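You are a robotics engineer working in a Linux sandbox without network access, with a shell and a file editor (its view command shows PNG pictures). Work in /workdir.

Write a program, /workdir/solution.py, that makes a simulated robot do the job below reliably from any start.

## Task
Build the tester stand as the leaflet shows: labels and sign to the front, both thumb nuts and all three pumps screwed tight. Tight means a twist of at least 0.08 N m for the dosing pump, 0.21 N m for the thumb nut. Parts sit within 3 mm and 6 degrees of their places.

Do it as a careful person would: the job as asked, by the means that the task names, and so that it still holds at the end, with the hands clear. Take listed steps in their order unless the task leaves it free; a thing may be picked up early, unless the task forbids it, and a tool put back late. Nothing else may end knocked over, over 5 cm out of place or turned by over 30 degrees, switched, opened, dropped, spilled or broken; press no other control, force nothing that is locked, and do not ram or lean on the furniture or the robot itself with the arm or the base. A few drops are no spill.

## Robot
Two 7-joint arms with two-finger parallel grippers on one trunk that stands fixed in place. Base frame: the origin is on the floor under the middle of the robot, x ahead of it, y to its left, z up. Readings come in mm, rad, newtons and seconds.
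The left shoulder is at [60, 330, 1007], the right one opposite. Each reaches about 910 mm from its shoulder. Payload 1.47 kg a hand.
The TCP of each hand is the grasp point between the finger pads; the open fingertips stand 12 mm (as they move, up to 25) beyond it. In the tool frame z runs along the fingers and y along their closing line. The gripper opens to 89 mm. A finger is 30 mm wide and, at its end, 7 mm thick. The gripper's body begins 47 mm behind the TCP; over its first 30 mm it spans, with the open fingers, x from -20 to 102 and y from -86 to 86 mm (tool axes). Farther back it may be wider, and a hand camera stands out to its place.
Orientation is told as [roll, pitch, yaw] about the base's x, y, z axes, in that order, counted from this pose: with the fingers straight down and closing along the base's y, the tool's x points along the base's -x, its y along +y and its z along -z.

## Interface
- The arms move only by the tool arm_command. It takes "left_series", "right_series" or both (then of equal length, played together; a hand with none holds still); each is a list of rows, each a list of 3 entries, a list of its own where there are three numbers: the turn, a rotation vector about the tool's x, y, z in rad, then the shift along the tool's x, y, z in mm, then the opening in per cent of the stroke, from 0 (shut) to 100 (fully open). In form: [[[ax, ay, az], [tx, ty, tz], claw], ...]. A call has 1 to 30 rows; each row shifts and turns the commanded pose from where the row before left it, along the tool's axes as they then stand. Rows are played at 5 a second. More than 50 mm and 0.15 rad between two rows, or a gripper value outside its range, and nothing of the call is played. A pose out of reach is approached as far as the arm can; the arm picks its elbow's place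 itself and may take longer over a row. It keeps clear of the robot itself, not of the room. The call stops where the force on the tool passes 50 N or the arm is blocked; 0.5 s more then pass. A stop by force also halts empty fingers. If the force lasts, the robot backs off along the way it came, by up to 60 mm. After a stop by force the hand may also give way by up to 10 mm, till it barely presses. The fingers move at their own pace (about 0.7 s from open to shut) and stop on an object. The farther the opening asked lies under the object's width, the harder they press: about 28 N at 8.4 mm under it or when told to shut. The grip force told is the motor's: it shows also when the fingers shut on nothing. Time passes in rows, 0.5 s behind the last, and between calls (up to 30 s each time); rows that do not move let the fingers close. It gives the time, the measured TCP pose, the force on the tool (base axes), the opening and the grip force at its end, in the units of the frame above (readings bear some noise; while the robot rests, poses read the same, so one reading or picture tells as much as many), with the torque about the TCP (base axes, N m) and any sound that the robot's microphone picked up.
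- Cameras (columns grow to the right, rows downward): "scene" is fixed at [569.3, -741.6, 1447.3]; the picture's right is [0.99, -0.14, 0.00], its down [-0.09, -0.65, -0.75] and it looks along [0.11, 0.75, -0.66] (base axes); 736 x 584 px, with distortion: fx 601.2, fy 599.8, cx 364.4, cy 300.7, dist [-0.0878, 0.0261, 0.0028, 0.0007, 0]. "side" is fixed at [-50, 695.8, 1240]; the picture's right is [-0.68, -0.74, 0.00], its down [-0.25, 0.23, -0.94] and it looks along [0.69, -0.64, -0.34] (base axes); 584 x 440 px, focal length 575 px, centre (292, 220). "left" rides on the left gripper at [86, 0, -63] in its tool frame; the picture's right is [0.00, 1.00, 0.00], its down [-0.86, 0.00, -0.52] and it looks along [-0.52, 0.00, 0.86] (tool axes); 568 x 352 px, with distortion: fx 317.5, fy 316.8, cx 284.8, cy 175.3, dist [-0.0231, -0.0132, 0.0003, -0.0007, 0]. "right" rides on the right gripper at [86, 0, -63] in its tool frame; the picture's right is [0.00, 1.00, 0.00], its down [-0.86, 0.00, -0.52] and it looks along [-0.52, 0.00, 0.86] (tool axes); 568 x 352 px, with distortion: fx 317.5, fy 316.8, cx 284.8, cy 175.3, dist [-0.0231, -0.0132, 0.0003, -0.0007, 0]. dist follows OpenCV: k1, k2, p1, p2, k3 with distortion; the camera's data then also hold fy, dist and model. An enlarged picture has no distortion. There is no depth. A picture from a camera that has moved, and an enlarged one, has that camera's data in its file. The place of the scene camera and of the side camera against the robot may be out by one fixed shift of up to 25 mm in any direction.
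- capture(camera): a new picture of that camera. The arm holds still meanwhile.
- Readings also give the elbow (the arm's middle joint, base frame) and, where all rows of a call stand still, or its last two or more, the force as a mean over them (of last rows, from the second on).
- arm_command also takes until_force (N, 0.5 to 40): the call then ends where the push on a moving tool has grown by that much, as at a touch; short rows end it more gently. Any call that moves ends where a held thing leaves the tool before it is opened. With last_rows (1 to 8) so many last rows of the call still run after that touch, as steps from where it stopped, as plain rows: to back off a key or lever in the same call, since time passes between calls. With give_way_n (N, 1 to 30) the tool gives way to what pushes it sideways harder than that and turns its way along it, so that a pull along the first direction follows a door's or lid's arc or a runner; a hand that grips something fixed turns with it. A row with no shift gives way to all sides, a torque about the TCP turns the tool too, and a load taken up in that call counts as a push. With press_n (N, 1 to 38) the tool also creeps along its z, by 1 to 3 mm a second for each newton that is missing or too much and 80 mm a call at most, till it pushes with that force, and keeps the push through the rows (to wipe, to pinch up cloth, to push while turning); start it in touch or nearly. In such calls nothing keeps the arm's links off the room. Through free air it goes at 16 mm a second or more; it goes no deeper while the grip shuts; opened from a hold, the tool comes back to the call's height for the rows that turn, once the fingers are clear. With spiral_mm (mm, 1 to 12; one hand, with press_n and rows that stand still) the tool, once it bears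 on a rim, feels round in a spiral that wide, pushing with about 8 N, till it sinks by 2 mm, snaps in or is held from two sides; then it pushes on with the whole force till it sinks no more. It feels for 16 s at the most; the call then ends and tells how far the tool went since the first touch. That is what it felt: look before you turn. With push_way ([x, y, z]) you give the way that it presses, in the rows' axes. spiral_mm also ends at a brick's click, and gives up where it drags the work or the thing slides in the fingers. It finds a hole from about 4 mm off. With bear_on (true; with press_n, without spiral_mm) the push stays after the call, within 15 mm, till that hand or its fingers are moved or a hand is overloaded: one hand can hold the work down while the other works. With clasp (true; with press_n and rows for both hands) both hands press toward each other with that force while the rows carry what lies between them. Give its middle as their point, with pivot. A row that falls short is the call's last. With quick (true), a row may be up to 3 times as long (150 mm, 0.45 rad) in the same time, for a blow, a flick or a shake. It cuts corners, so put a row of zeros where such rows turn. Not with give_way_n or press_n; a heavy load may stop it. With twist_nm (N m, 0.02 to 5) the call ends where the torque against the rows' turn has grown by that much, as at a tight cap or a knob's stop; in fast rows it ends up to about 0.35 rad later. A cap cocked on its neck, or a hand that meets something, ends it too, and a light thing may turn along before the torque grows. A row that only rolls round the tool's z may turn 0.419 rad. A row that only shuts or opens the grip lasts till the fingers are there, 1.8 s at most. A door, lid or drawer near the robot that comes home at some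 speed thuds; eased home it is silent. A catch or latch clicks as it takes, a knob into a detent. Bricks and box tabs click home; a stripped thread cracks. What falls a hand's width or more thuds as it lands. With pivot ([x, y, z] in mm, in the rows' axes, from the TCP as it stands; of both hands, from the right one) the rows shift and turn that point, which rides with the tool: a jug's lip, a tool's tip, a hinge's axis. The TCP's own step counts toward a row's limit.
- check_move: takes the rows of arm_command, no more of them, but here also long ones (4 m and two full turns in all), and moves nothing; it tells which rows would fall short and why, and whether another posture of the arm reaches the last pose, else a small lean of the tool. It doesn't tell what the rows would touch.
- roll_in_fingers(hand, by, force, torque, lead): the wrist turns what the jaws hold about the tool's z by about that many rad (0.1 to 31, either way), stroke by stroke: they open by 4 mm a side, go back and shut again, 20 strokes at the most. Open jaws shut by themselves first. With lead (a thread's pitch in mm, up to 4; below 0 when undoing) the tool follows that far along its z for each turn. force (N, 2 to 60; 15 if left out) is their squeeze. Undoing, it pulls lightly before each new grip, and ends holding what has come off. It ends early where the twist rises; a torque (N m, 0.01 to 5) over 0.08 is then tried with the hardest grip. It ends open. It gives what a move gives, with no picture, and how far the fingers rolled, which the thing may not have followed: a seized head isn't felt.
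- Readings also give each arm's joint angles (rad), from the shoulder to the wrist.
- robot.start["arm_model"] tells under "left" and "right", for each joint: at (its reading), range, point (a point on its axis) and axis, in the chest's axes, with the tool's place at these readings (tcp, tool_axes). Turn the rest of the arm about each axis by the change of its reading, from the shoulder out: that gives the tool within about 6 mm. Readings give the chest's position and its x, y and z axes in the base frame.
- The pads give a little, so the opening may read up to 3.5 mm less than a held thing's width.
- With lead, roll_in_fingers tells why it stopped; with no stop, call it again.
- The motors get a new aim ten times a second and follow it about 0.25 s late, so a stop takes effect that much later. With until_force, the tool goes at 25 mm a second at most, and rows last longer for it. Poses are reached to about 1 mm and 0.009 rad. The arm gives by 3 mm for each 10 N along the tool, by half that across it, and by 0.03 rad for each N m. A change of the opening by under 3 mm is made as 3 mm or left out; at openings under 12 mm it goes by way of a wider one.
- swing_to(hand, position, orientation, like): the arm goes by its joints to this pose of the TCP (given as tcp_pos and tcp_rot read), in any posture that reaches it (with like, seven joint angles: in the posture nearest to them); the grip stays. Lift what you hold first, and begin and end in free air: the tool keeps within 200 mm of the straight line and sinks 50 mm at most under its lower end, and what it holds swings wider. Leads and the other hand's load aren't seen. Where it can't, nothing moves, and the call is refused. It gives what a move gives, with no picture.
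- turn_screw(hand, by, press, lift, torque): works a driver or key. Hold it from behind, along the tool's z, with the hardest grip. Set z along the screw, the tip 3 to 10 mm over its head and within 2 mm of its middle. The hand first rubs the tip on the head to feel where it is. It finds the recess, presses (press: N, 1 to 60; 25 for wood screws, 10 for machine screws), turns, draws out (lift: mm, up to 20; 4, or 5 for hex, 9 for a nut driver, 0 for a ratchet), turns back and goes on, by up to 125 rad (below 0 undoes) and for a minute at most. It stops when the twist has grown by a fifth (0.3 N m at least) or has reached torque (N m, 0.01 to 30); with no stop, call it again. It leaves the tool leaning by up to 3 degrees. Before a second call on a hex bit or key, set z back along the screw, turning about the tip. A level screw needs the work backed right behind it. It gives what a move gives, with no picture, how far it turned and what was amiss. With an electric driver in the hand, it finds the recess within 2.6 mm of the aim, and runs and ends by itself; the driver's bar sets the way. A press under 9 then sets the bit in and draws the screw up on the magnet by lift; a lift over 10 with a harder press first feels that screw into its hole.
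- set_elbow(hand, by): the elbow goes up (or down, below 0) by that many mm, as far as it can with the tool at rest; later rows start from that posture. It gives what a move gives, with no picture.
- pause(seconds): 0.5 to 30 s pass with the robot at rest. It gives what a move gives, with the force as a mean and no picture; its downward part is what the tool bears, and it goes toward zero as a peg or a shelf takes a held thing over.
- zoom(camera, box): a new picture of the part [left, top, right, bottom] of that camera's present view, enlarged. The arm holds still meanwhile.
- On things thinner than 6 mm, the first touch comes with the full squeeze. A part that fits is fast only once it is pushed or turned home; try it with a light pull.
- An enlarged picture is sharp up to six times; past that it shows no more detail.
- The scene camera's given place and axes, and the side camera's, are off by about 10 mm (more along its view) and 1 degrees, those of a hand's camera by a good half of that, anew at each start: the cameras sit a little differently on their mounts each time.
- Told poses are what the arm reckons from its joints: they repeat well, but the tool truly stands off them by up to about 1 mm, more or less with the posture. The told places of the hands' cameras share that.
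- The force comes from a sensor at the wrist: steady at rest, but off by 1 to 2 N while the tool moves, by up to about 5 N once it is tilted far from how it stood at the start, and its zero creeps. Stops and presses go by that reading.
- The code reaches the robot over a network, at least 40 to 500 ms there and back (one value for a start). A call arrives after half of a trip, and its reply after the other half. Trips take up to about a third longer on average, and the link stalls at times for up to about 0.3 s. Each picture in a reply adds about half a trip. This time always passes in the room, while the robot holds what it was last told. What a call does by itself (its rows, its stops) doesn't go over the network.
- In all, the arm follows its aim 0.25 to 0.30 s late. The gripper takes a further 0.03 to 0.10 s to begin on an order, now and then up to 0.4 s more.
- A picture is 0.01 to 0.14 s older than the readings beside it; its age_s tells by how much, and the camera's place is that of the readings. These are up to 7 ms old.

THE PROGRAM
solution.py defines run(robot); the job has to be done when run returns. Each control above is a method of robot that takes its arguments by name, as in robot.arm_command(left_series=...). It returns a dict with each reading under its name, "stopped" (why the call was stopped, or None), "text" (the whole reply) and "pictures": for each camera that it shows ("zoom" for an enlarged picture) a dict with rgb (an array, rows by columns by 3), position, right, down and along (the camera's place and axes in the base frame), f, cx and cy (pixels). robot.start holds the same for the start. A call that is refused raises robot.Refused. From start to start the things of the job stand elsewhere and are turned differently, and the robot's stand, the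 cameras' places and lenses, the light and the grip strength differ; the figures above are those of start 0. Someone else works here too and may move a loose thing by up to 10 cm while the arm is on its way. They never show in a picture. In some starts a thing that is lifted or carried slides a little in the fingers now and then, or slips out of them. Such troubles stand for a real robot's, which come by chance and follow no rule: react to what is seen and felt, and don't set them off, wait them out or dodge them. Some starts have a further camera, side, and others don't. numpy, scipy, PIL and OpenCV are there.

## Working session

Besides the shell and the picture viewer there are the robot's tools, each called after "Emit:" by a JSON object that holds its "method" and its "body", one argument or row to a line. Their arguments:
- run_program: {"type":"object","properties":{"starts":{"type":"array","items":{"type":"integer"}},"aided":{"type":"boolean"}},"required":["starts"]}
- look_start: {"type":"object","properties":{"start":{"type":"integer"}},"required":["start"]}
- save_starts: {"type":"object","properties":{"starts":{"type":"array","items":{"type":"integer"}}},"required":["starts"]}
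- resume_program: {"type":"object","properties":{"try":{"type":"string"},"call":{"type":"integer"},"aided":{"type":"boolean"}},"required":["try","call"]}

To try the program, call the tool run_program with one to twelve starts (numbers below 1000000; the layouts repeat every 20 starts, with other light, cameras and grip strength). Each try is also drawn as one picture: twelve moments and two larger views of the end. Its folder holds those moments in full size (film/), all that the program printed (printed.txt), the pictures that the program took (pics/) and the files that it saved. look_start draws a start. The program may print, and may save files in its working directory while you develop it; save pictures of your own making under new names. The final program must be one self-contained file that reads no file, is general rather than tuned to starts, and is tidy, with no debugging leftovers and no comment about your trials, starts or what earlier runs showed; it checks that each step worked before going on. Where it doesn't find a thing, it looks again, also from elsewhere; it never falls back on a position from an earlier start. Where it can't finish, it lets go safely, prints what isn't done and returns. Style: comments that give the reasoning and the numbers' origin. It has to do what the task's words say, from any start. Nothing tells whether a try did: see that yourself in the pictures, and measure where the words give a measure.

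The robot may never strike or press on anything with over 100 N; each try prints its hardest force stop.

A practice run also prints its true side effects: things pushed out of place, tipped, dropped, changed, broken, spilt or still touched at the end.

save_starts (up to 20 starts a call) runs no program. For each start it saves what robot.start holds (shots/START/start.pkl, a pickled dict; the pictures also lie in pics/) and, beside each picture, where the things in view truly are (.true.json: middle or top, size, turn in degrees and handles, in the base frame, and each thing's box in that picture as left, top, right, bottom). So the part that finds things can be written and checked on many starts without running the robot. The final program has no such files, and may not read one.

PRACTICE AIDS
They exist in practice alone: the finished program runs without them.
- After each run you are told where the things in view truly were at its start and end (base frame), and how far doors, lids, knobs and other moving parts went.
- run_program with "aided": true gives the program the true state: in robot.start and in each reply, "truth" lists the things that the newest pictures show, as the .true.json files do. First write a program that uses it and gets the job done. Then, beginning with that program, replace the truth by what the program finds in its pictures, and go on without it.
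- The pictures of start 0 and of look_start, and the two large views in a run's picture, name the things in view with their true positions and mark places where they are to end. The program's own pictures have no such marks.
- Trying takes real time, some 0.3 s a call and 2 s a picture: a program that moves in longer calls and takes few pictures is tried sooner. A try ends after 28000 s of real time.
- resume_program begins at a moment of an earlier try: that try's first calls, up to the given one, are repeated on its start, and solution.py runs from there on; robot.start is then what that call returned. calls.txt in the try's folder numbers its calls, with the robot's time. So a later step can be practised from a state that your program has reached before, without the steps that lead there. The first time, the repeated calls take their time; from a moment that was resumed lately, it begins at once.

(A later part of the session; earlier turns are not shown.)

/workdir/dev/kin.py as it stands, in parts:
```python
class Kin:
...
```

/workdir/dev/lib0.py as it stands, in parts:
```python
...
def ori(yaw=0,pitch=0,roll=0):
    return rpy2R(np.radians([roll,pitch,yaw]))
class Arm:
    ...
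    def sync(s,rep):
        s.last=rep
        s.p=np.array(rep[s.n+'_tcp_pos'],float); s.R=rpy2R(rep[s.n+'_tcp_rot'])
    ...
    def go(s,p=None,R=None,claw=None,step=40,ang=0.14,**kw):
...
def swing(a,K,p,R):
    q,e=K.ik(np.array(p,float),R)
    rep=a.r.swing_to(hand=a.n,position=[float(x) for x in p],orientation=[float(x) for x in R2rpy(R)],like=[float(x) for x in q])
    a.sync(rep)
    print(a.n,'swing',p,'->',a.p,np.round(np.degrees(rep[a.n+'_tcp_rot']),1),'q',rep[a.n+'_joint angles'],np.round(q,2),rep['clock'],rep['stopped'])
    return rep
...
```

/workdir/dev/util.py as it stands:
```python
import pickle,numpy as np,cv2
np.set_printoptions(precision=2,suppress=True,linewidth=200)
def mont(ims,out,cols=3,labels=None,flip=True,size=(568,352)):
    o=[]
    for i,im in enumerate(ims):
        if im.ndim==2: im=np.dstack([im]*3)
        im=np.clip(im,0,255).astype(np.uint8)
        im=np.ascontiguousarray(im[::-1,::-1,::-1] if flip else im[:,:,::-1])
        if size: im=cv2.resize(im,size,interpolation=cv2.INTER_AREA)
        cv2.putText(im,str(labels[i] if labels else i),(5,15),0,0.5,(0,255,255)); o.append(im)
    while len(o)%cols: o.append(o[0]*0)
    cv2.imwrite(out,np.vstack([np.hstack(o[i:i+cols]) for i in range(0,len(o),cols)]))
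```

View /workdir/pics/a.png

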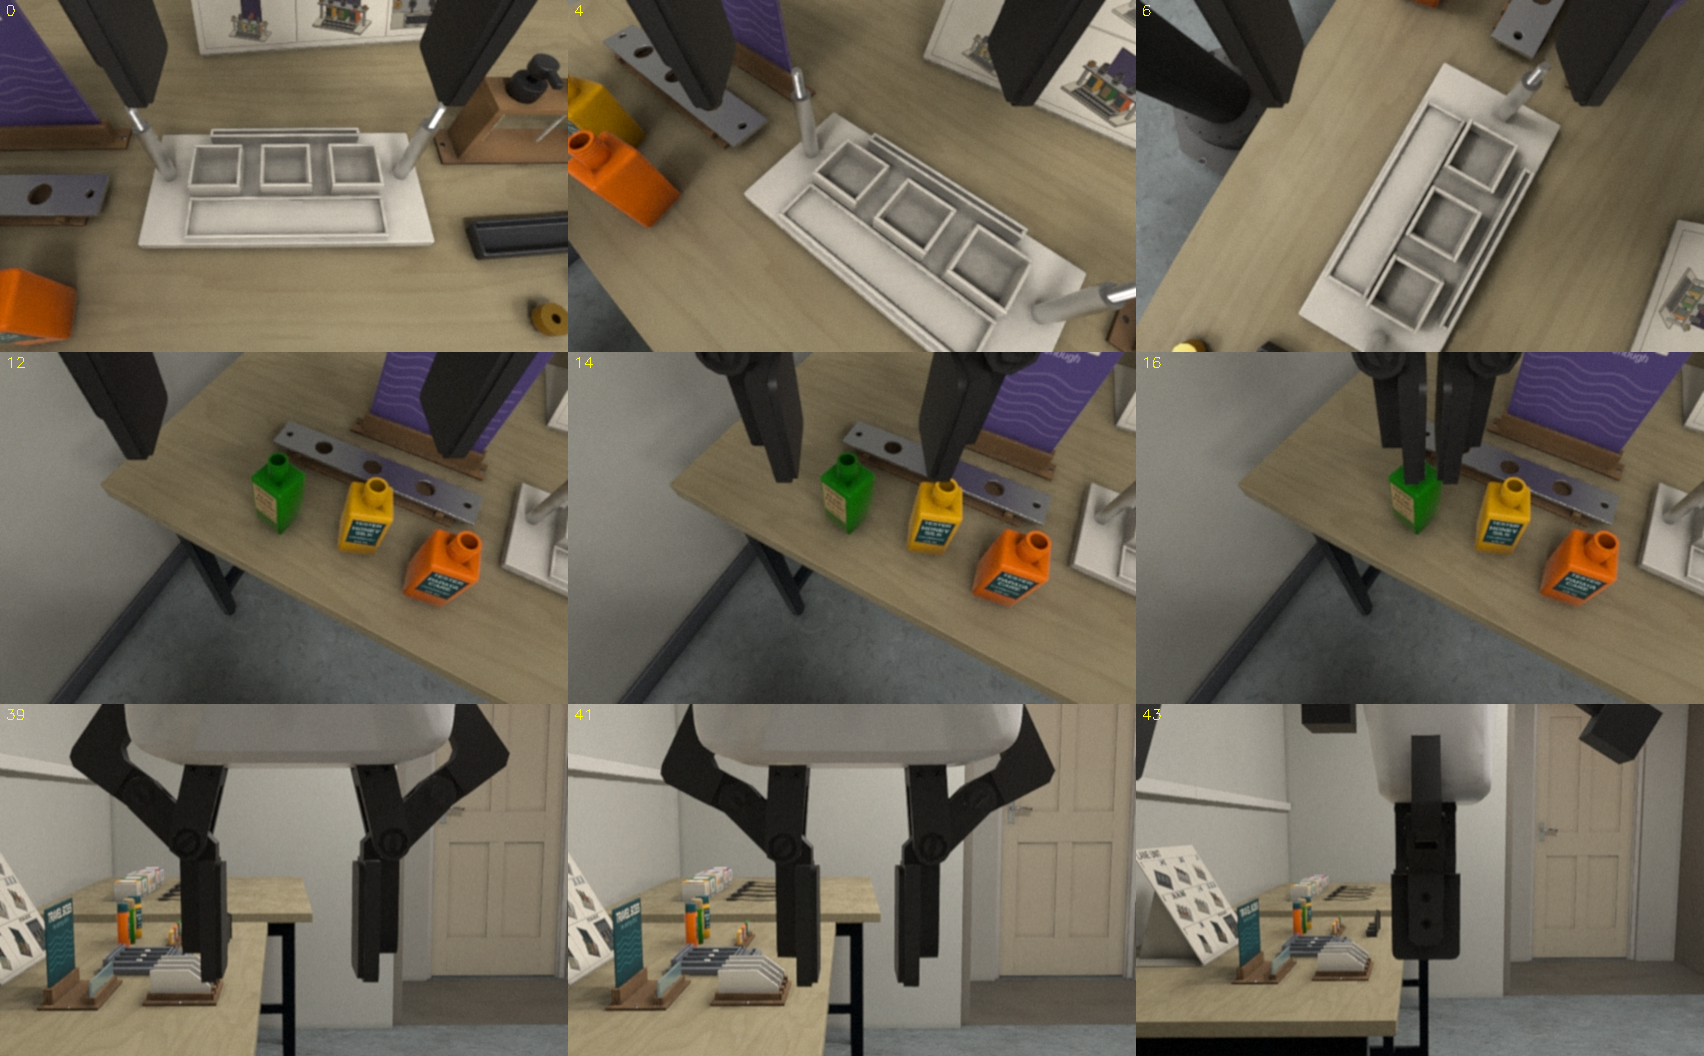

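```bash
cd /workdir; cat > dev/e4.py <<'EOF'
def run(robot):
    np.set_printoptions(precision=2,suppress=True,linewidth=200)
    L=Arm(robot,'left'); Rr=Arm(robot,'right')
    KL=Kin(robot.start,'left');KR=Kin(robot.start,'right')
    swing(Rr,KR,[450,-330,1020],ori(-30))
    swing(L,KL,[500,150,1020],ori(0))
    L.go([680,40,900],ori(0,-10))
    def step(d,n=1,rv=(0,0,0),**kw):
        r=robot.arm_command(left_series=[[list(rv),list(L.R.T@np.array(d,float)),L.claw]]*n,**kw); L.sync(r)
        print(d,n,rv,L.p,np.degrees(r['left_tcp_rot']),r['left_wrist_force'],r['left_moment'],r['clock'],r['stopped'])
        return r
    for i in range(4): step([0,0,0])
    for i in range(8): step([0.3,0,0])
    for i in range(8): step([0,-0.3,0])
    for i in range(3): step([0,0,-2],5)
    for i in range(2): step([0,0,2],5)
    for i in range(6): step([0,0,0],1,(0,0,0.002))
    step([0,0,0],5); step([0,0,0],5)
    L.go([600,40,800],ori(0,0),claw=0)
    r=step([0,0,-3],20,until_force=3); print(r['text'])
    step([0,0,0]);step([0,0,0]);step([0,0,3])
    r=step([2,0,0],20,until_force=15)
    step([0,0,0]);step([0,0,0]);step([-5,0,0]); step([0,0,20],3)
EOF
cat dev/lib0.py dev/kin.py dev/e4.py > solution.py
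```

```text
(no output)
```

Emit:
{"method": "run_program", "body": {
  "starts": [0]
}}

```text
start 0: the program ran to its end; ended at 60 s after 46 calls; force stops 0; side effects: none; picture: runs/008_start0/film.png
truly, at the start (base frame, mm): tester bottle middle [586.0, 307.0, 792.0], turned -70.0 degrees; tester bottle middle [567.0, 406.0, 792.0], turned -103.0 degrees; tester bottle middle [568.0, 216.0, 792.0], turned -81.0 degrees; locking plate middle [685.0, 330.0, 758.0], turned -90.0 degrees; drip tray middle [638.0, -281.0, 749.0], turned -87.0 degrees; tester sign middle [770.0, 290.0, 841.0], turned -90.0 degrees; dosing pump middle [748.0, -230.0, 812.0], turned -90.0 degrees; dosing pump middle [748.0, -300.0, 812.0], turned -90.0 degrees; dosing pump middle [748.0, -370.0, 812.0], turned -90.0 degrees; thumb nut middle [558.0, -235.0, 748.0], turned -74.0 degrees; thumb nut middle [586.0, -297.0, 748.0], turned -90.0 degrees
truly, at the end (base frame, mm): tester bottle middle [586.0, 307.0, 792.0], turned -70.0 degrees; tester bottle middle [567.0, 406.0, 792.0], turned -103.0 degrees; tester bottle middle [568.0, 216.0, 792.0], turned -81.0 degrees; locking plate middle [685.0, 330.0, 758.0], turned -90.0 degrees; drip tray middle [638.0, -281.0, 749.0], turned -87.0 degrees; tester sign middle [770.0, 290.0, 841.0], turned -90.0 degrees; dosing pump middle [748.0, -230.0, 812.0], turned -90.0 degrees; dosing pump middle [748.0, -300.0, 812.0], turned -90.0 degrees; dosing pump middle [748.0, -370.0, 812.0], turned -90.0 degrees; thumb nut middle [558.0, -235.0, 748.0], turned -74.0 degrees; thumb nut middle [586.0, -297.0, 748.0], turned -90.0 degrees; tester stand base middle [701.0, 0.0, 801.0], turned -90.0 degrees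; leaflet middle [1039.0, -78.0, 873.0], turned -84.0 degrees
 -0.01, 0.01] 43.0 None
[0, 0, 0] 5 (0, 0, 0) [683.1  38.3 890.5] [  0.   -10.03  -0.4 ] [0.0, 0.0, 0.0] [0.0, 0.01, 0.01] 44.6 None
left go [600.  40. 800.] -> [599.5  40.2 799.9] [ 0.1 -0.1 -0.2] F [-0.1, -0.2, 0.1] w 0.0 q [0.342, 0.677, 0.188, 1.59, -0.157, 0.888, -2.557] []
[0, 0, -3] 20 (0, 0, 0) [599.6  40.  764. ] [ 0.11 -0.11 -0.23] [-0.2, 0.0, 0.4] [0.01, -0.01, 0.01] 49.6 stopped in row 14 (left hand): the force on the tool changed by as much as was asked; the commanded pose now lies on the row's line, as far along as the tool got
clock: 49.6
left_tcp_pos: [599.6, 40.0, 764.0]
left_tcp_rot: [0.002, -0.002, -0.004]
left_wrist_force: [-0.2, 0.0, 0.4]
left_moment: [0.01, -0.01, 0.01]
left_width: 0.0
left_gripper_force: 22.4
left_joint angles: [0.342, 0.74, 0.185, 1.597, -0.175, 0.82, -2.545]
left_elbow: [279.1, 242.0, 1188.2]
right_tcp_pos: [450.4, -330.1, 1020.3]
right_tcp_rot: [0.002, -0.002, -0.522]
right_wrist_force: [-0.2, 0.2, -0.1]
right_moment: [-0.03, -0.01, 0.01]
right_width: 88.8
right_gripper_force: 0.1
right_joint angles: [0.023, -0.297, -0.021, 2.192, -0.005, 1.244, -2.615]
right_elbow: [24.1, -332.1, 1302.9]
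left joints allow a turn about the tool's z of: [0.873, -6.283]
chest position: [-0.2, 0.0, 1007.0]
chest axes: [[1.0, 0.0, 0.0], [0.0, 1.0, 0.0], [0.0, 0.0, 1.0]]
stopped in row 14 (left hand): the force on the tool changed by as much as was asked; the commanded pose now lies on the row's line, as far along as the tool got
[0, 0, 0] 1 (0, 0, 0) [599.6  40.  764. ] [ 0.11 -0.11 -0.23] [-0.2, -0.1, 0.4] [0.02, -0.02, 0.01] 50.5 None
[0, 0, 0] 1 (0, 0, 0) [599.6  40.  764. ] [ 0.11 -0.11 -0.23] [-0.2, -0.3, 0.3] [0.05, -0.03, 0.01] 51.3 None
[0, 0, 3] 1 (0, 0, 0) [599.5  40.  767.3] [ 0.11 -0.11 -0.23] [0.0, 0.0, 0.1] [0.0, -0.01, 0.0] 52.2 None
[2, 0, 0] 20 (0, 0, 0) [617.2  39.3 766. ] [ 0.29  0.52 -0.29] [0.1, -0.2, 0.1] [0.03, 0.01, 0.0] 55.5 stopped in row 13 (left hand): the force on the tool changed by as much as was asked; the commanded pose now lies on the row's line, as far along as the tool got
[0, 0, 0] 1 (0, 0, 0) [617.3  39.7 767.3] [ 0.23  0.   -0.29] [-0.1, 0.1, 0.1] [0.0, -0.01, 0.0] 56.3 None
[0, 0, 0] 1 (0, 0, 0) [617.3  39.6 767.3] [ 0.23  0.   -0.29] [-0.1, 0.0, 0.1] [0.0, -0.02, 0.01] 57.2 None
[-5, 0, 0] 1 (0, 0, 0) [612.5  40.5 767.2] [ 0.23  0.   -0.29] [0.1, -0.1, 0.3] [0.03, 0.01, 0.01] 58.2 None
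[0, 0, 20] 3 (0, 0, 0) [611.6  40.6 827.3] [ 0.23 -0.06 -0.29] [-0.1, 0.1, 0.2] [-0.01, -0.01, 0.0] 59.4 None
```

```bash
cd /workdir; cut -c1-150 $(ls -d runs/* | tail -1)/printed.txt | grep -v '^right_\|^chest'
```

```text
right swing [450, -330, 1020] -> [ 450.6 -330.2 1020.1] [  0.1   0.  -29.9] q [0.021, -0.297, -0.019, 2.192, -0.003, 1.244, -2.616] [ 0.   -0.3   0.  
left swing [500, 150, 1020] -> [ 500.2  150.2 1019.5] [0.  0.1 0. ] q [0.213, -0.007, 0.175, 1.895, 0.002, 1.255, -2.756] [ 0.39 -0.01  0.    1.9   0.
left go [680.  40. 900.] -> [680.2  40.  902. ] [  0.  -10.    0.1] F [0.2, -0.3, 0.6] w 88.8 q [0.346, 0.695, 0.168, 1.293, -0.22, 1.014, -2.571] []
[0, 0, 0] 1 (0, 0, 0) [680.1  40.3 900.1] [  0.   -10.03   0.11] [-0.1, -0.1, -0.1] [0.0, -0.01, 0.01] 11.9 None
[0, 0, 0] 1 (0, 0, 0) [680.1  40.3 900.2] [  0.   -10.03   0.11] [0.0, 0.0, 0.2] [0.0, 0.01, 0.01] 12.8 None
[0, 0, 0] 1 (0, 0, 0) [680.1  40.3 900.2] [  0.   -10.03   0.11] [-0.1, -0.2, 0.2] [0.02, -0.01, 0.02] 13.6 None
[0, 0, 0] 1 (0, 0, 0) [680.1  40.3 900.2] [  0.   -10.03   0.11] [-0.2, 0.0, 0.0] [0.0, -0.02, 0.02] 14.4 None
[0.3, 0, 0] 1 (0, 0, 0) [680.1  40.3 900.2] [  0.   -10.03   0.11] [-0.1, -0.2, 0.3] [0.02, 0.01, 0.02] 15.3 None
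[0.3, 0, 0] 1 (0, 0, 0) [680.8  40.1 900.6] [  0.   -10.03   0.11] [-0.2, -0.2, 0.0] [0.03, -0.03, 0.02] 16.1 None
[0.3, 0, 0] 1 (0, 0, 0) [680.5  40.2 900.6] [  0.   -10.03   0.11] [-0.1, -0.1, -0.1] [0.01, 0.0, 0.01] 17.0 None
[0.3, 0, 0] 1 (0, 0, 0) [681.8  40.1 900.5] [  0.   -10.03   0.11] [-0.1, 0.0, 0.0] [0.0, -0.01, 0.02] 17.8 None
[0.3, 0, 0] 1 (0, 0, 0) [681.8  40.1 900.6] [  0.   -10.03   0.11] [0.0, 0.0, 0.1] [0.0, 0.0, 0.01] 18.7 None
[0.3, 0, 0] 1 (0, 0, 0) [681.8  40.1 900.6] [  0.   -10.03   0.11] [0.0, 0.1, 0.0] [-0.02, 0.01, 0.01] 19.5 None
[0.3, 0, 0] 1 (0, 0, 0) [682.5  40.  900.4] [  0.   -10.03   0.11] [0.0, 0.0, 0.2] [0.0, 0.01, 0.01] 20.4 None
[0.3, 0, 0] 1 (0, 0, 0) [682.6  39.9 900.5] [  0.   -10.03   0.11] [-0.1, -0.1, 0.2] [0.01, 0.0, 0.01] 21.2 None
[0, -0.3, 0] 1 (0, 0, 0) [682.6  39.9 900.5] [  0.   -10.03   0.11] [-0.2, -0.1, 0.3] [0.01, -0.01, 0.01] 22.1 None
[0, -0.3, 0] 1 (0, 0, 0) [682.6  39.9 900.5] [  0.   -10.03   0.11] [-0.1, -0.1, 0.1] [0.02, -0.01, 0.01] 22.9 None
[0, -0.3, 0] 1 (0, 0, 0) [682.4  38.9 900.7] [  0.   -10.03   0.11] [-0.1, -0.1, 0.2] [0.02, -0.01, 0.01] 23.8 None
[0, -0.3, 0] 1 (0, 0, 0) [682.4  39.1 900.6] [  0.   -10.03   0.11] [0.0, 0.0, 0.3] [0.0, 0.01, 0.01] 24.6 None
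[0, -0.3, 0] 1 (0, 0, 0) [682.4  39.1 900.7] [  0.   -10.03   0.11] [0.0, 0.0, 0.2] [-0.01, 0.01, 0.01] 25.5 None
[0, -0.3, 0] 1 (0, 0, 0) [682.2  37.9 900.7] [  0.   -10.03   0.11] [-0.2, 0.0, 0.1] [-0.01, -0.03, 0.01] 26.3 None
[0, -0.3, 0] 1 (0, 0, 0) [682.3  38.1 900.5] [  0.   -10.03   0.11] [0.0, 0.1, 0.0] [-0.02, 0.01, 0.01] 27.2 None
[0, -0.3, 0] 1 (0, 0, 0) [682.3  38.1 900.6] [  0.   -10.03   0.11] [-0.2, 0.2, 0.1] [-0.03, -0.02, 0.01] 28.0 None
[0, 0, -2] 5 (0, 0, 0) [682.8  37.7 890.5] [  0.   -10.03   0.11] [0.1, -0.1, 0.3] [0.01, 0.03, 0.02] 29.7 None
[0, 0, -2] 5 (0, 0, 0) [683.6  37.5 880.3] [  0.   -10.03   0.11] [-0.3, 0.0, 0.2] [0.0, -0.03, 0.01] 31.3 None
[0, 0, -2] 5 (0, 0, 0) [683.3  37.5 870.2] [  0.   -10.03   0.11] [-0.3, 0.2, 0.3] [-0.04, -0.03, 0.01] 33.0 None
[0, 0, 2] 5 (0, 0, 0) [683.4  37.6 880.3] [ -0.11 -10.03   0.11] [-0.2, 0.0, 0.1] [0.0, -0.01, 0.01] 34.6 None
[0, 0, 2] 5 (0, 0, 0) [683.   38.2 890.6] [  0.   -10.03   0.11] [-0.2, 0.0, 0.2] [-0.01, -0.01, 0.01] 36.3 None
[0, 0, 0] 1 (0, 0, 0.002) [683.1  38.2 890.6] [  0.   -10.03   0.11] [0.1, 0.0, 0.1] [0.01, 0.03, 0.01] 37.1 None
[0, 0, 0] 1 (0, 0, 0.002) [683.   38.3 890.5] [  0.   -10.03   0.11] [0.0, 0.0, 0.1] [0.01, 0.01, 0.01] 38.0 None
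[0, 0, 0] 1 (0, 0, 0.002) [683.1  38.3 890.5] [  0.   -10.03  -0.4 ] [-0.1, -0.1, 0.0] [0.02, -0.01, 0.01] 38.8 None
[0, 0, 0] 1 (0, 0, 0.002) [683.1  38.3 890.5] [  0.   -10.03  -0.4 ] [-0.1, 0.0, 0.2] [0.0, 0.0, 0.01] 39.6 None
[0, 0, 0] 1 (0, 0, 0.002) [683.   38.3 890.5] [  0.   -10.03  -0.4 ] [-0.1, 0.1, 0.0] [-0.01, 0.0, 0.0] 40.5 None
[0, 0, 0] 1 (0, 0, 0.002) [683.   38.3 890.5] [  0.   -10.03  -0.4 ] [0.1, 0.0, 0.2] [0.0, 0.03, 0.01] 41.3 None
[0, 0, 0] 5 (0, 0, 0) [683.   38.3 890.5] [  0.   -10.03  -0.4 ] [-0.1, 0.0, 0.1] [0.0, -0.01, 0.01] 43.0 None
[0, 0, 0] 5 (0, 0, 0) [683.1  38.3 890.5] [  0.   -10.03  -0.4 ] [0.0, 0.0, 0.0] [0.0, 0.01, 0.01] 44.6 None
left go [600.  40. 800.] -> [599.5  40.2 799.9] [ 0.1 -0.1 -0.2] F [-0.1, -0.2, 0.1] w 0.0 q [0.342, 0.677, 0.188, 1.59, -0.157, 0.888, -2.557] []
[0, 0, -3] 20 (0, 0, 0) [599.6  40.  764. ] [ 0.11 -0.11 -0.23] [-0.2, 0.0, 0.4] [0.01, -0.01, 0.01] 49.6 stopped in row 14 (left hand): the force on 
clock: 49.6
left_tcp_pos: [599.6, 40.0, 764.0]
left_tcp_rot: [0.002, -0.002, -0.004]
left_wrist_force: [-0.2, 0.0, 0.4]
left_moment: [0.01, -0.01, 0.01]
left_width: 0.0
left_gripper_force: 22.4
left_joint angles: [0.342, 0.74, 0.185, 1.597, -0.175, 0.82, -2.545]
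left_elbow: [279.1, 242.0, 1188.2]
left joints allow a turn about the tool's z of: [0.873, -6.283]
stopped in row 14 (left hand): the force on the tool changed by as much as was asked; the commanded pose now lies on the row's line, as far along as t
[0, 0, 0] 1 (0, 0, 0) [599.6  40.  764. ] [ 0.11 -0.11 -0.23] [-0.2, -0.1, 0.4] [0.02, -0.02, 0.01] 50.5 None
[0, 0, 0] 1 (0, 0, 0) [599.6  40.  764. ] [ 0.11 -0.11 -0.23] [-0.2, -0.3, 0.3] [0.05, -0.03, 0.01] 51.3 None
[0, 0, 3] 1 (0, 0, 0) [599.5  40.  767.3] [ 0.11 -0.11 -0.23] [0.0, 0.0, 0.1] [0.0, -0.01, 0.0] 52.2 None
[2, 0, 0] 20 (0, 0, 0) [617.2  39.3 766. ] [ 0.29  0.52 -0.29] [0.1, -0.2, 0.1] [0.03, 0.01, 0.0] 55.5 stopped in row 13 (left hand): the force on the
[0, 0, 0] 1 (0, 0, 0) [617.3  39.7 767.3] [ 0.23  0.   -0.29] [-0.1, 0.1, 0.1] [0.0, -0.01, 0.0] 56.3 None
[0, 0, 0] 1 (0, 0, 0) [617.3  39.6 767.3] [ 0.23  0.   -0.29] [-0.1, 0.0, 0.1] [0.0, -0.02, 0.01] 57.2 None
[-5, 0, 0] 1 (0, 0, 0) [612.5  40.5 767.2] [ 0.23  0.   -0.29] [0.1, -0.1, 0.3] [0.03, 0.01, 0.01] 58.2 None
[0, 0, 20] 3 (0, 0, 0) [611.6  40.6 827.3] [ 0.23 -0.06 -0.29] [-0.1, 0.1, 0.2] [-0.01, -0.01, 0.0] 59.4 None
```

```bash
cd /workdir; cat > dev/v0.py <<'EOF'
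# quick geometry measuring: slab corner PnP then ortho views
exec(open('dev/util.py').read())
from scipy.spatial.transform import Rotation as Rot
import json
from PIL import Image
def load(run,name):
    c=json.load(open(f'{run}/pics/{name}.json')); c['rgb']=np.array(Image.open(f'{run}/pics/{name}.png').convert('RGB')); return c
def show(c,out,sc=3,box=None):
    im=c['rgb']; 
    x0,y0,x1,y1=box or (0,0,im.shape[1],im.shape[0])
    im=cv2.resize(im[y0:y1,x0:x1],None,fx=sc,fy=sc,interpolation=cv2.INTER_CUBIC)[:,:,::-1].copy()
    cv2.imwrite(out,im)
EOF
mkdir -p src; cat > src/a_geom.py <<'EOF'
import math

import cv2
import numpy as np
from scipy.spatial.transform import Rotation

EX, EY, EZ = np.eye(3)
DOWN = np.diag([-1.0, 1.0, -1.0])      # tool axes at roll = pitch = yaw = 0


def vec(*a):
    return np.array(a, float)


def unit(v):
    return v / (np.linalg.norm(v, axis=-1, keepdims=True) + 1e-12)


def turn(rotvec):
    return Rotation.from_rotvec(rotvec).as_matrix()


def turn_of(R):
    return Rotation.from_matrix(R).as_rotvec()


def rz(deg):
    return turn(EZ * math.radians(deg))


def ry(deg):
    return turn(EY * math.radians(deg))


def wrap(deg, period=360.0):
    return (deg + period / 2) % period - period / 2


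class Pose:
    """A rigid frame: place p (mm) and axes R (columns)."""

    def __init__(self, p=(0, 0, 0), R=None):
        self.p = np.array(p, float)
        self.R = np.eye(3) if R is None else np.array(R, float)

    def __matmul__(self, other):
        return Pose(self.R @ other.p + self.p, self.R @ other.R)

    def __call__(self, points):
        return np.asarray(points, float) @ self.R.T + self.p

    def __repr__(self):
        return "(%.1f, %.1f, %.1f; yaw %.1f, tilt %.1f)" % (*self.p, self.yaw, self.tilt)

    @property
    def inv(self):
        return Pose(-self.R.T @ self.p, self.R.T)

    @property
    def yaw(self):
        return math.degrees(math.atan2(-self.R[0, 1], self.R[1, 1]))

    @property
    def tilt(self):
        return math.degrees(math.acos(min(1.0, abs(self.R[2, 2]))))

    def shifted(self, d):
        return Pose(self.p + d, self.R)

    def up(self, h):
        return self.shifted(EZ * h)

    def nudged(self, d):
        """Shifted by d[:3] and turned about its own origin by d[3:], both in the parent's axes."""
        return Pose(self.p + d[:3], turn(d[3:]) @ self.R)


def hand_axes(yaw, lean=0.0):
    """Tool axes for a yaw and a lean about the closing line; a positive lean lowers the camera's side."""
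    return rz(yaw) @ ry(-lean) @ DOWN
EOF
cat > dev/g1.py <<'EOF'
exec(open('dev/v0.py').read()); exec(open('src/a_geom.py').read())
from scipy.optimize import least_squares
L=pickle.load(open('runs/007_start0/log.pkl','rb'))
c=load('runs/005_start1','008_left'); show(c,'pics/a.png',3)
EOF
python3 dev/g1.py
```

```text
(no output)
```

View /workdir/pics/a.png

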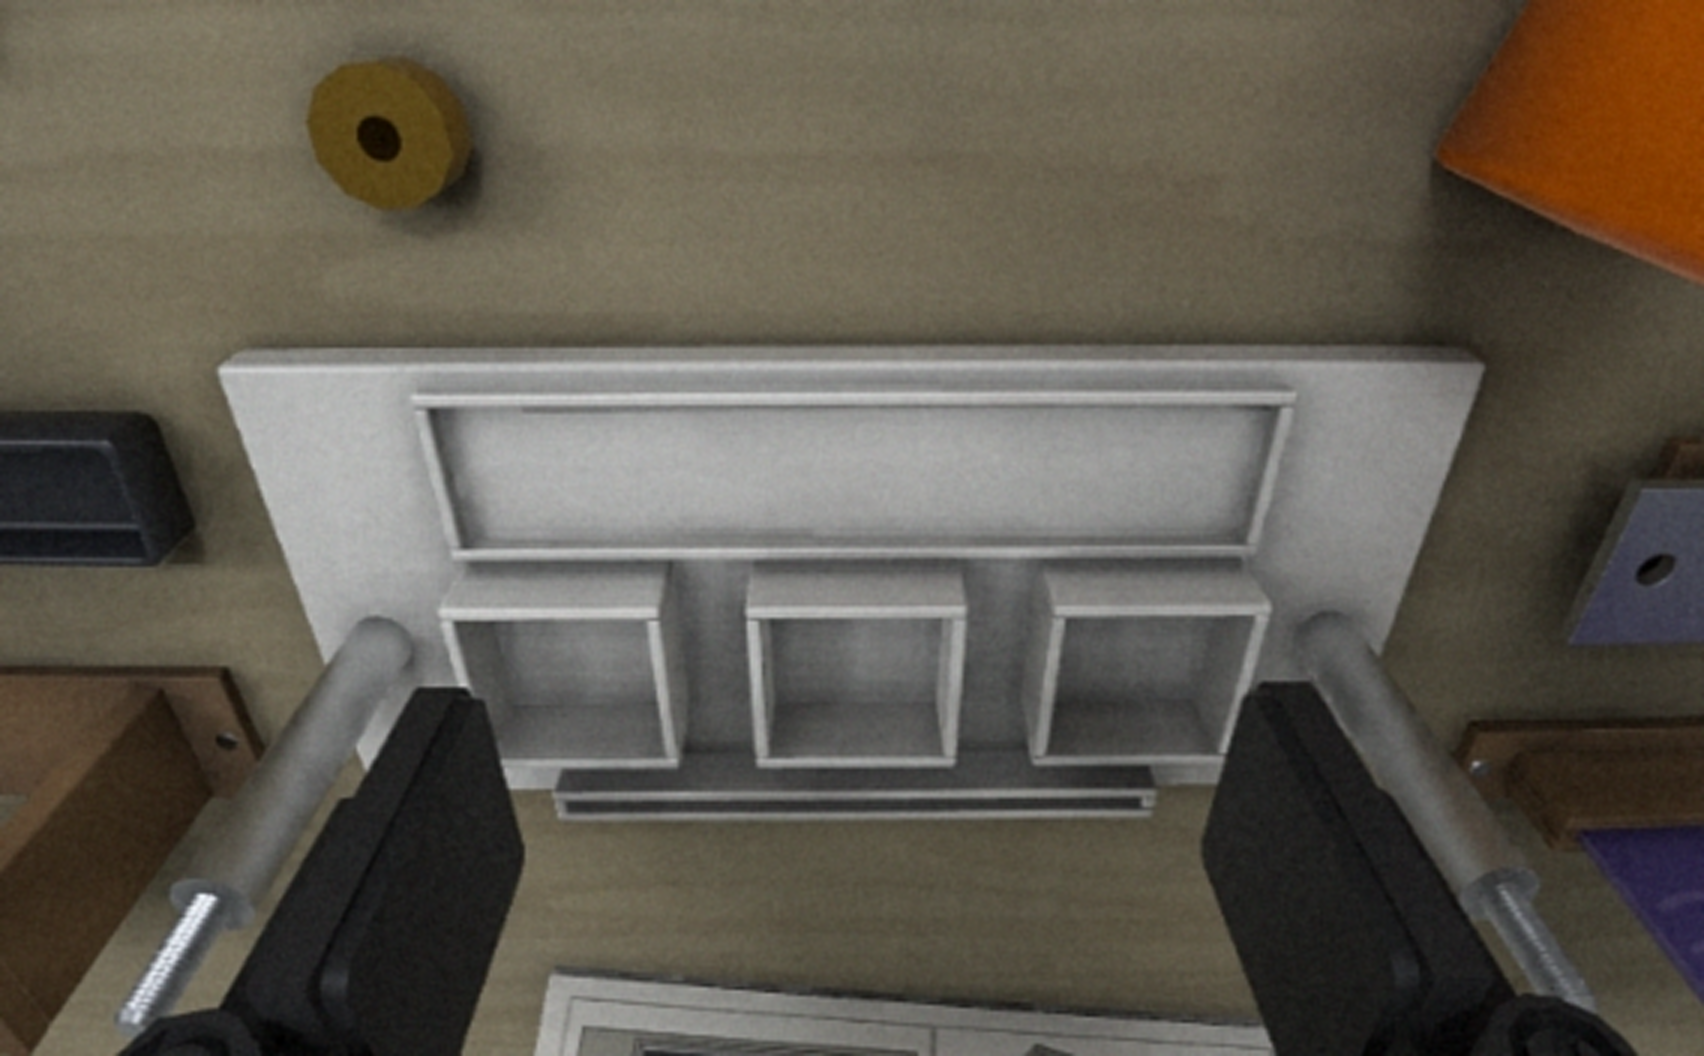

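```bash
cd /workdir; cat > dev/g1.py <<'EOF'
exec(open('dev/v0.py').read()); exec(open('src/a_geom.py').read())
from scipy.optimize import least_squares
c=load('runs/005_start1','008_left')
names='hs tx0 tx1 tw th px pw ph sx0 sx1 sw sh qy qh pitch'.split()
x0=np.array([10,-58,-14,99,16,15,26,30,50,60,84,30,125,95,70.])
def pts(v):
    d=dict(zip(names,v)); globals().update(d)
    return [((-68,-145,hs),(220,370)),((-68,145,hs),(1483,365)),((-68,-145,0),(238,351)),((-68,145,0),(1466,348)),((68,-145,hs),(372,790)),
    ((tx0,-tw,th),(413,396)),((tx0,tw,th),(1296,392)),((tx1,-tw,th),(453,560)),((tx1,tw,th),(1253,555)),
    ((px-pw,-pw,ph),(747,607)),((px-pw,pw,ph),(966,606)),((px+pw,-pw,ph),(757,768)),((px+pw,pw,ph),(955,767)),
    ((px-pw,-pw-pitch,ph),(440,608)),((px-pw,pw-pitch,ph),(663,607)),((px-pw,pitch-pw,ph),(1050,604)),((px-pw,pitch+pw,ph),(1270,601)),
    ((px-pw,pw-pitch,hs),(668,561)),((px-pw,pitch-pw,hs),(1044,560)),
    ((sx0,-sw,sh),(555,792)),((sx0,sw,sh),(1155,790)),((sx1,-sw,sh),(560,820)),((sx1,sw,sh),(1151,817)),((sx0,-sw,hs),(580,752)),
    ((px,-qy,hs),(381,647)),((px,qy,hs),(1332,642)),((px,-qy,qh),(212,903)),((px,qy,qh),(1500,893)),((px,-qy,123),(135,1020)),((px,qy,123),(1578,1003))]
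K=np.array([[c['f'],0,c['cx']],[0,c['fy'],c['cy']],[0,0,1]])
C=Pose(c['position'],np.array([c['right'],c['down'],c['along']]).T)
def res(v):
    P=pts(v[6:]); X=np.array([p[0] for p in P])+[700,0,740]; U=(np.array([p[1] for p in P],float)+.5)/3-.5
    Cc=C@Pose(v[:3],turn(v[3:6]))
    u=cv2.projectPoints(Cc.inv(X),np.zeros(3),np.zeros(3),K,np.array(c['dist'],float))[0][:,0]
    return np.r_[(u-U).ravel(),v[:3]/5,v[3:6]/0.01,(v[6:]-x0)/5]
r=least_squares(res,np.r_[np.zeros(6),x0]); print(r.x[:3],np.degrees(r.x[3:6]),dict(zip(names,np.round(r.x[6:],1).tolist())),np.abs(r.fun).max())
EOF
python3 dev/g1.py
```

```text
[ -1.84   4.79 -11.83] [-0.26  0.34  0.23] {'hs': 15.1, 'tx0': -61.0, 'tx1': -16.0, 'tw': 101.8, 'th': 14.6, 'px': 10.4, 'pw': 26.0, 'ph': 34.8, 'sx0': 49.8, 'sx1': 59.8, 'sw': 82.1, 'sh': 32.3, 'qy': 127.4, 'qh': 97.3, 'pitch': 72.4} 4.442525069420412
```

```bash
cd /workdir; cat > src/b_vision.py <<'EOF'


# --------------------------------------------------------------------------------------------
# Pictures and solids
# --------------------------------------------------------------------------------------------

class Shot:
    """One picture of a hand camera, with the tool's pose and the opening when it was taken."""

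    def __init__(self, picture, hand):
        self.hand, self.width = hand, hand.width
        self.rgb = picture["rgb"].astype(np.float32)
        self.size = vec(self.rgb.shape[1], self.rgb.shape[0])
        self.focal = vec(picture["f"], picture.get("fy", picture["f"]))
        self.centre = vec(picture["cx"], picture["cy"])
        self.dist = np.array(picture.get("dist", np.zeros(5)), float)
        axes = np.array([picture["right"], picture["down"], picture["along"]], float).T
        told = Pose(picture["position"], Rotation.from_matrix(axes).as_matrix())
        self.tool = told @ hand.told_mount.inv

    @property
    def camera(self):
        return self.tool @ self.hand.mount

    def pixels(self, points):
        """Pixels of points given in the camera's frame."""
        k1, k2, p1, p2, k3 = self.dist
        depth = np.maximum(points[..., 2], 1.0)
        x, y = points[..., 0] / depth, points[..., 1] / depth
        r2 = np.minimum(x * x + y * y, 1.5)      # the lens polynomial folds over far outside the picture
        k = 1 + r2 * (k1 + r2 * (k2 + r2 * k3))
        bent = [x * k + 2 * p1 * x * y + p2 * (r2 + 2 * x * x), y * k + p1 * (r2 + 2 * y * y) + 2 * p2 * x * y]
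        return np.stack(bent, -1) * self.focal + self.centre

    def project(self, points):
        return self.pixels(self.camera.inv(points))

    def within(self, uv, margin=2):
        return ((uv >= margin) & (uv <= self.size - 1 - margin)).all(-1)

    def rays(self, uv):
        """Unit directions (base frame) through pixels."""
        uv = np.asarray(uv, float)
        ray = np.concatenate([(uv - self.centre) / self.focal, np.ones(uv.shape[:-1] + (1,))], -1)
        for _ in range(3):
            ray[..., :2] += (uv - self.pixels(ray)) / self.focal
        return unit(ray @ self.camera.R.T)

    def on_level(self, uv, z):
        """Where the rays through pixels meet the height z."""
        ray, eye = self.rays(uv), self.camera.p
        return eye + ray * ((z - eye[2]) / np.minimum(ray[..., 2:], -1e-3))


def sample(image, uv):
    """Bilinear values of an image at an array of pixels of any shape."""
    flat = uv.reshape(-1, 2).astype(np.float32)
    padded = np.zeros((-(-max(len(flat), 1) // 1000) * 1000, 2), np.float32)
    padded[:len(flat)] = flat
    out = cv2.remap(image, padded.reshape(-1, 1000, 2), None, cv2.INTER_LINEAR, borderMode=cv2.BORDER_REPLICATE)
    return out.reshape((-1,) + image.shape[2:])[:len(flat)].reshape(uv.shape[:-1] + image.shape[2:])


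class Box:
    """A block along its model's axes. `own` is 1 where it has the model's colour, 0 for a label."""

    def __init__(self, xs, ys, zs, rounding=0.0, own=1, drawn=True):
        self.lo, self.hi = np.sort(np.array([xs, ys, zs], float), axis=1).T
        self.rounding, self.own, self.drawn = rounding, own, drawn

    def hit(self, eye, rays):
        """Distance along each ray (inf for a miss), and the upward part of the face that it meets."""
        rays = np.where(np.abs(rays) < 1e-9, 1e-9, rays)
        a, b = (self.lo - eye) / rays, (self.hi - eye) / rays
        near = np.minimum(a, b)
        t = near.max(1)
        met = (t < np.maximum(a, b).min(1)) & (t > 0)
        return np.where(met, t, np.inf), (near.argmax(1) == 2) * -np.sign(rays[:, 2])

    def distance(self, points):
        d = np.maximum(self.lo - points, points - self.hi)
        return np.linalg.norm(np.maximum(d, 0), axis=-1) + np.minimum(d.max(-1), 0)

    def edges(self, eye, step):
        """Points on the sharp edges, their tangents, and where the rounded edges appear from the eye."""
        out, r = [], self.rounding
        for along in range(3):
            i, j = (along + 1) % 3, (along + 2) % 3
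            length = self.hi[along] - self.lo[along] - 2 * r - 2
            if length < 1:
                continue
            n = max(1, round(length / step))
            for si in (-1, 1):
                for sj in (-1, 1):
                    p = np.zeros((n, 3))
                    p[:, along] = self.lo[along] + r + 1 + (np.arange(n) + 0.5) / n * length
                    p[:, i], p[:, j] = (self.hi if si > 0 else self.lo)[i], (self.hi if sj > 0 else self.lo)[j]
                    faces = int(si * (eye[i] - p[0, i]) > 0) + int(sj * (eye[j] - p[0, j]) > 0)
                    if faces == 0:
                        continue
                    tangent, corner = np.eye(3)[along], si * np.eye(3)[i] + sj * np.eye(3)[j]
                    way = unit(corner if faces == 2 else np.cross(tangent, eye - p[0]))
                    out.append((p, np.tile(tangent, (n, 1)), p + r * (way * np.sign(way @ corner) - corner)))
        return out


class Rod:
    """A cylinder along its model's z. A hole or a mouth is a very flat one with own = 0."""

    def __init__(self, x, y, radius, zs, rounding=0.0, own=1, drawn=True):
        self.mid, self.radius, self.zs = vec(x, y, 0), radius, zs
        self.lo, self.hi = vec(x - radius, y - radius, zs[0]), vec(x + radius, y + radius, zs[1])
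        self.rounding, self.own, self.drawn = rounding, own, drawn

    def hit(self, eye, rays):
        o, flat = (eye - self.mid)[:2], rays[:, :2]
        a, b = (flat * flat).sum(1) + 1e-12, flat @ o
        square = b * b - a * (o @ o - self.radius ** 2)
        root = np.sqrt(np.maximum(square, 0))
        rise = np.where(np.abs(rays[:, 2]) < 1e-9, 1e-9, rays[:, 2])
        za, zb = (self.zs[0] - eye[2]) / rise, (self.zs[1] - eye[2]) / rise
        side, cap = (-b - root) / a, np.minimum(za, zb)
        t = np.maximum(side, cap)
        met = (square > 0) & (t < np.minimum((root - b) / a, np.maximum(za, zb))) & (t > 0)
        return np.where(met, t, np.inf), (cap > side) * -np.sign(rise)

    def distance(self, points):
        d = np.stack([np.linalg.norm((points - self.mid)[..., :2], axis=-1) - self.radius,
                      np.maximum(self.zs[0] - points[..., 2], points[..., 2] - self.zs[1])], -1)
        return np.linalg.norm(np.maximum(d, 0), axis=-1) + np.minimum(d.max(-1), 0)

    def edges(self, eye, step):
        out, r = [], self.rounding
        angles = np.linspace(0, 2 * np.pi, max(20, int(2 * np.pi * self.radius / step)), endpoint=False)
        radial = np.stack([np.cos(angles), np.sin(angles), 0 * angles], 1)
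        tangent = np.cross(EZ, radial)
        height = self.zs[1] - self.zs[0]
        for z, sign in ((self.zs[1], 1), (self.zs[0], -1))[:2 if height > 1 else 1]:
            p = self.mid + radial * self.radius + EZ * z
            corner = radial + sign * EZ
            both = (((eye - p) * radial).sum(1) > 0) & (sign * (eye[2] - z) > 0)
            way = unit(np.where(both[:, None], corner, np.cross(tangent, eye - p)))
            out.append((p, tangent, p + r * (way * np.sign((way * corner).sum(1))[:, None] - corner)))
        o = (eye - self.mid)[:2]
        if np.linalg.norm(o) > self.radius + 1 and height > 2 * r + 3:
            n = max(2, round(height / step))
            zs = self.zs[0] + r + 1 + (np.arange(n) + 0.5) / n * (height - 2 * r - 2)
            for sign in (-1, 1):
                a = math.atan2(o[1], o[0]) + sign * math.acos(self.radius / np.linalg.norm(o))
                p = self.mid + self.radius * vec(math.cos(a), math.sin(a), 0) + zs[:, None] * EZ
                out.append((p, np.tile(EZ, (n, 1)), p))
        return out


class Thing:
    """A model (solids, and a tone that is high on its colour) at a pose.

    The pose is in the base frame, or in the tool's frame while `hand` holds the thing. With `creases`
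    the edges between its own faces count too: light comes from above, so upper faces are brighter.
    """

    def __init__(self, name, solids, tone=None, pose=None, step=3.0, creases=False, hand=None):
        self.name, self.solids, self.tone, self.pose = name, solids, tone, pose
        self.step, self.creases, self.hand = step, creases, hand
        self.lo = np.min([s.lo for s in solids], 0)
        self.hi = np.max([s.hi for s in solids], 0)

    def place(self, shot=None):
        """The pose in the base frame, now or when the shot was taken."""
        if self.hand is None:
            return self.pose
        return (shot.tool if shot is not None and shot.hand is self.hand else self.hand.pose) @ self.pose

    def hit(self, eye, rays):
        """Distance, upward part and `own` of what rays in the model's frame meet first."""
        t, up, own = np.full(len(rays), np.inf), np.zeros(len(rays)), np.zeros(len(rays))
        for solid in self.solids:
            ts, ups = solid.hit(eye, rays)
            nearer = ts < t
            t[nearer], up[nearer], own[nearer] = ts[nearer], ups[nearer], solid.own
        return t, up, own

    def distance(self, points):
        local = self.place().inv(points)
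        return np.min([s.distance(local) for s in self.solids], 0)


def hidden(shot, points, others):
    """Which points (base frame) lie behind one of the other things in this shot."""
    out = np.zeros(len(points), bool)
    for other in others:
        back = other.place(shot).inv
        eye = back(shot.camera.p)
        way = back(points) - eye
        near = np.isfinite(Box(*zip(other.lo, other.hi)).hit(eye, unit(way))[0]) | \
            ((eye > other.lo) & (eye < other.hi)).all()
        if near.any():
            out[near] |= other.hit(eye, unit(way[near]))[0] < np.linalg.norm(way[near], axis=1) - 1.0
    return out


# --------------------------------------------------------------------------------------------
# Fitting models to the edges in pictures
# --------------------------------------------------------------------------------------------

def brightness(rgb):
    return rgb.mean(-1)


class Outline:
    """The edges that a thing should show in a shot: model points, and image normals to the duller side."""

    def __init__(self, shot, thing, others, creases=True):
        self.shot, self.thing = shot, thing
        place = thing.place(shot)
        eye = place.inv(shot.camera.p)
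        pieces = [e for s in thing.solids if s.drawn for e in s.edges(eye, thing.step)]
        sharp, tangent, points = (np.concatenate(a) for a in zip(*pieces))
        reach = np.linalg.norm(sharp - eye, axis=1)
        across = unit(np.cross(tangent, sharp - eye))
        # Two rays, a hair to either side of each edge, tell whether it shows and which side is which.
        (ta, upa, owna), (tb, upb, ownb) = (thing.hit(eye, unit(sharp + s * 0.15 * across - eye)) for s in (1, -1))
        shows = np.abs(np.minimum(ta, tb) - reach) < 2.0
        side = owna - ownb
        self.crease = side == 0
        if creases and thing.creases:
            higher = np.where(np.isfinite(ta + tb) & (upa > 0), np.clip(np.minimum(tb, 1e6) - np.minimum(ta, 1e6), -9, 9), 0)
            side = np.where(self.crease, np.where(upa != upb, np.sign(upa - upb), np.fix(higher / 4)), side)
        across = across * -np.sign(side)[:, None]
        uv = shot.project(place(points))
        along = shot.project(place(points + 0.5 * tangent)) - uv
        normal = unit(along[:, ::-1] * vec(1, -1))
        normal *= np.sign(((shot.project(place(points + across)) - uv) * normal).sum(1))[:, None]
        keep = shows & (side != 0) & shot.within(uv, 4) & (shot.camera.inv(place(points))[:, 2] > 25)
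        for s in (-1.5, 1.5):
            if keep.any():
                keep[keep] = ~hidden(shot, place(points[keep] + s * across[keep] + unit(eye - points[keep]) * 2), others)
        self.points, self.normal, self.crease = points[keep], normal[keep], self.crease[keep]

    def pixels(self):
        return self.shot.project(self.thing.place(self.shot)(self.points))

    def slopes(self, uv, reach):
        """Offsets (px) along each normal, and how steeply the colour changes there in the expected way."""
        offsets = np.arange(-reach - 2.5, reach + 2.6, 0.5)
        lines = uv[:, None] + offsets[:, None] * self.normal[:, None]
        sideways = (self.normal[:, ::-1] * vec(1, -1))[:, None]
        colour = sum(sample(self.shot.rgb, lines + s * sideways) for s in (-1.2, 0, 1.2)) / 3
        tone = np.where(self.crease[:, None], brightness(colour), self.thing.tone(colour))

        def slope(a):
            return (a[:, :-4] + a[:, 1:-3] - a[:, 3:-1] - a[:, 4:]) / 3

        return offsets[2:-2], np.linalg.norm(slope(colour), axis=-1) * (slope(tone) > 0)

    def match(self, reach):
        """Find each edge in the picture within `reach` px; strong and near ones are preferred."""
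        uv = self.pixels()
        offsets, slope = self.slopes(uv, reach)
        left, mid, right = slope[:, :-2], slope[:, 1:-1], slope[:, 2:]
        peak = (mid >= left) & (mid > right) & (mid > 3.0)        # 3 grey levels a pixel is above the grain
        score = peak * np.minimum(mid, 40) * np.exp(-0.7 * (offsets[1:-1] / reach) ** 2)
        rows, best = np.arange(len(uv)), score.argmax(1)
        a, b, c = left[rows, best], mid[rows, best], right[rows, best]
        shift = offsets[1:-1][best] + 0.25 * (a - c) / np.minimum(a - 2 * b + c, -1e-6)
        self.weight = (score[rows, best] > 0) * np.minimum(b / 12, 1.0)
        self.found = uv + self.normal * np.where(self.weight > 0, shift, 0)[:, None]

    def misfit(self):
        return ((self.pixels() - self.found) * self.normal).sum(1)


def fingers(shot):
    """The jaws as they stood in a shot."""
    return Thing("fingers", finger_solids(shot.width), dark, Pose(), 2.0, hand=shot.hand)


class Free:
    """A pose that a fit may change: obj.attr, with a standard deviation (mm, degrees) for each freedom."""

    def __init__(self, obj, attr, spread):
        self.obj, self.attr, self.first = obj, attr, getattr(obj, attr)
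        self.spread = np.r_[spread[:3], np.radians(spread[3:])]
        self.axes = np.flatnonzero(self.spread)

    def set(self, values):
        d = np.zeros(6)
        d[self.axes] = values * self.spread[self.axes]
        setattr(self.obj, self.attr, self.first.nudged(d))


def fit(pairs, frees, others, reaches):
    """Move the free poses till the things' edges lie on the pictures' (Gauss-Newton, outliers cut off).

    pairs are (shot, thing); reaches the search widths in px, coarse to fine. Returns the outlines.
    """
    ends = np.cumsum([len(f.axes) for f in frees])
    x = np.zeros(ends[-1])
    outlines = []
    for reach in reaches:
        outlines = []
        for shot, thing in pairs:
            around = [o for o in others if o is not thing] + ([] if thing.name == "fingers" else [fingers(shot)])
            outline = Outline(shot, thing, around, creases=reach <= 4)
            if len(outline.points):
                outline.match(reach)
                outlines.append(outline)
        if not outlines:
            break
        trust = np.concatenate([o.weight for o in outlines])
        for cut in (1.5, 0.9, 0.6):
            error = np.concatenate([o.misfit() for o in outlines])
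            jacobian = np.zeros((len(error), len(x)))
            for free, end in zip(frees, ends):
                mine = x[end - len(free.axes):end]
                for k, probe in enumerate(np.eye(len(mine)) * 0.01):
                    free.set(mine + probe)
                    jacobian[:, end - len(mine) + k] = (np.concatenate([o.misfit() for o in outlines]) - error) / 0.01
                free.set(mine)
            # Neighbouring edge points err alike, so each counts as if it were good to 1.5 px only.
            weight = trust * np.clip(1 - (error / (cut * reach)) ** 2, 0, 1) ** 2 / 1.5 ** 2
            normal = jacobian.T @ (jacobian * weight[:, None]) + np.eye(len(x))
            x = x - np.linalg.solve(normal, jacobian.T @ (weight * error) + x)
            for free, end in zip(frees, ends):
                free.set(x[end - len(free.axes):end])
    return outlines


def agreement(outlines, tolerance=1.3):
    """The share of the expected edge points that were found where the model has them."""
    good = [(o.weight > 0) & (np.abs(o.misfit()) < tolerance) for o in outlines]
    return float(np.concatenate(good).mean()) if sum(map(len, good)) >= 15 else 0.0
EOF
cat > dev/common.py <<'EOF'
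import sys,json,glob,time
from PIL import Image
from scipy.optimize import least_squares
exec(open('/workdir/dev/util.py').read())
for _f in sorted(glob.glob('/workdir/src/*.py')): exec(compile(open(_f).read(),_f,'exec'))
class FakeHand:
    def __init__(s,name):
        s.name=name; s.width=88.8
        a=math.radians(31.12)
        s.told_mount=Pose([86,0,-63],np.array([[0,1,0],[-math.cos(a),0,-math.sin(a)],[-math.sin(a),0,math.cos(a)]]).T); s.mount=s.told_mount; s.pose=Pose()
def load(run,name):
    c=json.load(open(f'{run}/pics/{name}.json')); c['rgb']=np.array(Image.open(f'{run}/pics/{name}.png').convert('RGB')); return c
def draw(shot,outs,sc=2,tol=1.3):
    im=cv2.resize(np.clip(shot.rgb,0,255).astype(np.uint8),None,fx=sc,fy=sc,interpolation=cv2.INTER_CUBIC)
    for o in outs:
        if o.shot is not shot: continue
        ok=(o.weight>0)&(np.abs(o.misfit())<tol) if hasattr(o,'weight') else np.ones(len(o.points),bool)
        for p,g in zip(o.pixels(),ok):
            cv2.circle(im,tuple(int(round(((v+.5)*sc-.5)*16)) for v in p),14,(0,255,255) if g else (255,0,0),-1,cv2.LINE_AA,4)
    return im
EOF
python3 - <<'EOF'
import pickle,numpy as np
from scipy.spatial.transform import Rotation as Rot
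np.set_printoptions(precision=4,suppress=True,linewidth=200)
L=pickle.load(open('runs/007_start0/log.pkl','rb'))
A=[]
for tag,cam,r,c in L:
    R=Rot.from_euler('xyz',r[cam+'_tcp_rot']).as_matrix()@np.diag([-1,1,-1.])
    A.append(np.r_[R.T@(c['position']-np.array(r[cam+'_tcp_pos'])),R.T@c['along'],R.T@c['right']])
A=np.array(A);print(A.mean(0),A.std(0),np.degrees(np.arctan2(-A[:,3],A[:,5])).mean())
EOF
```

```text
Traceback (most recent call last):
  File "<stdin>", line 7, in <module>
KeyError: 'left_tcp_rot'
```

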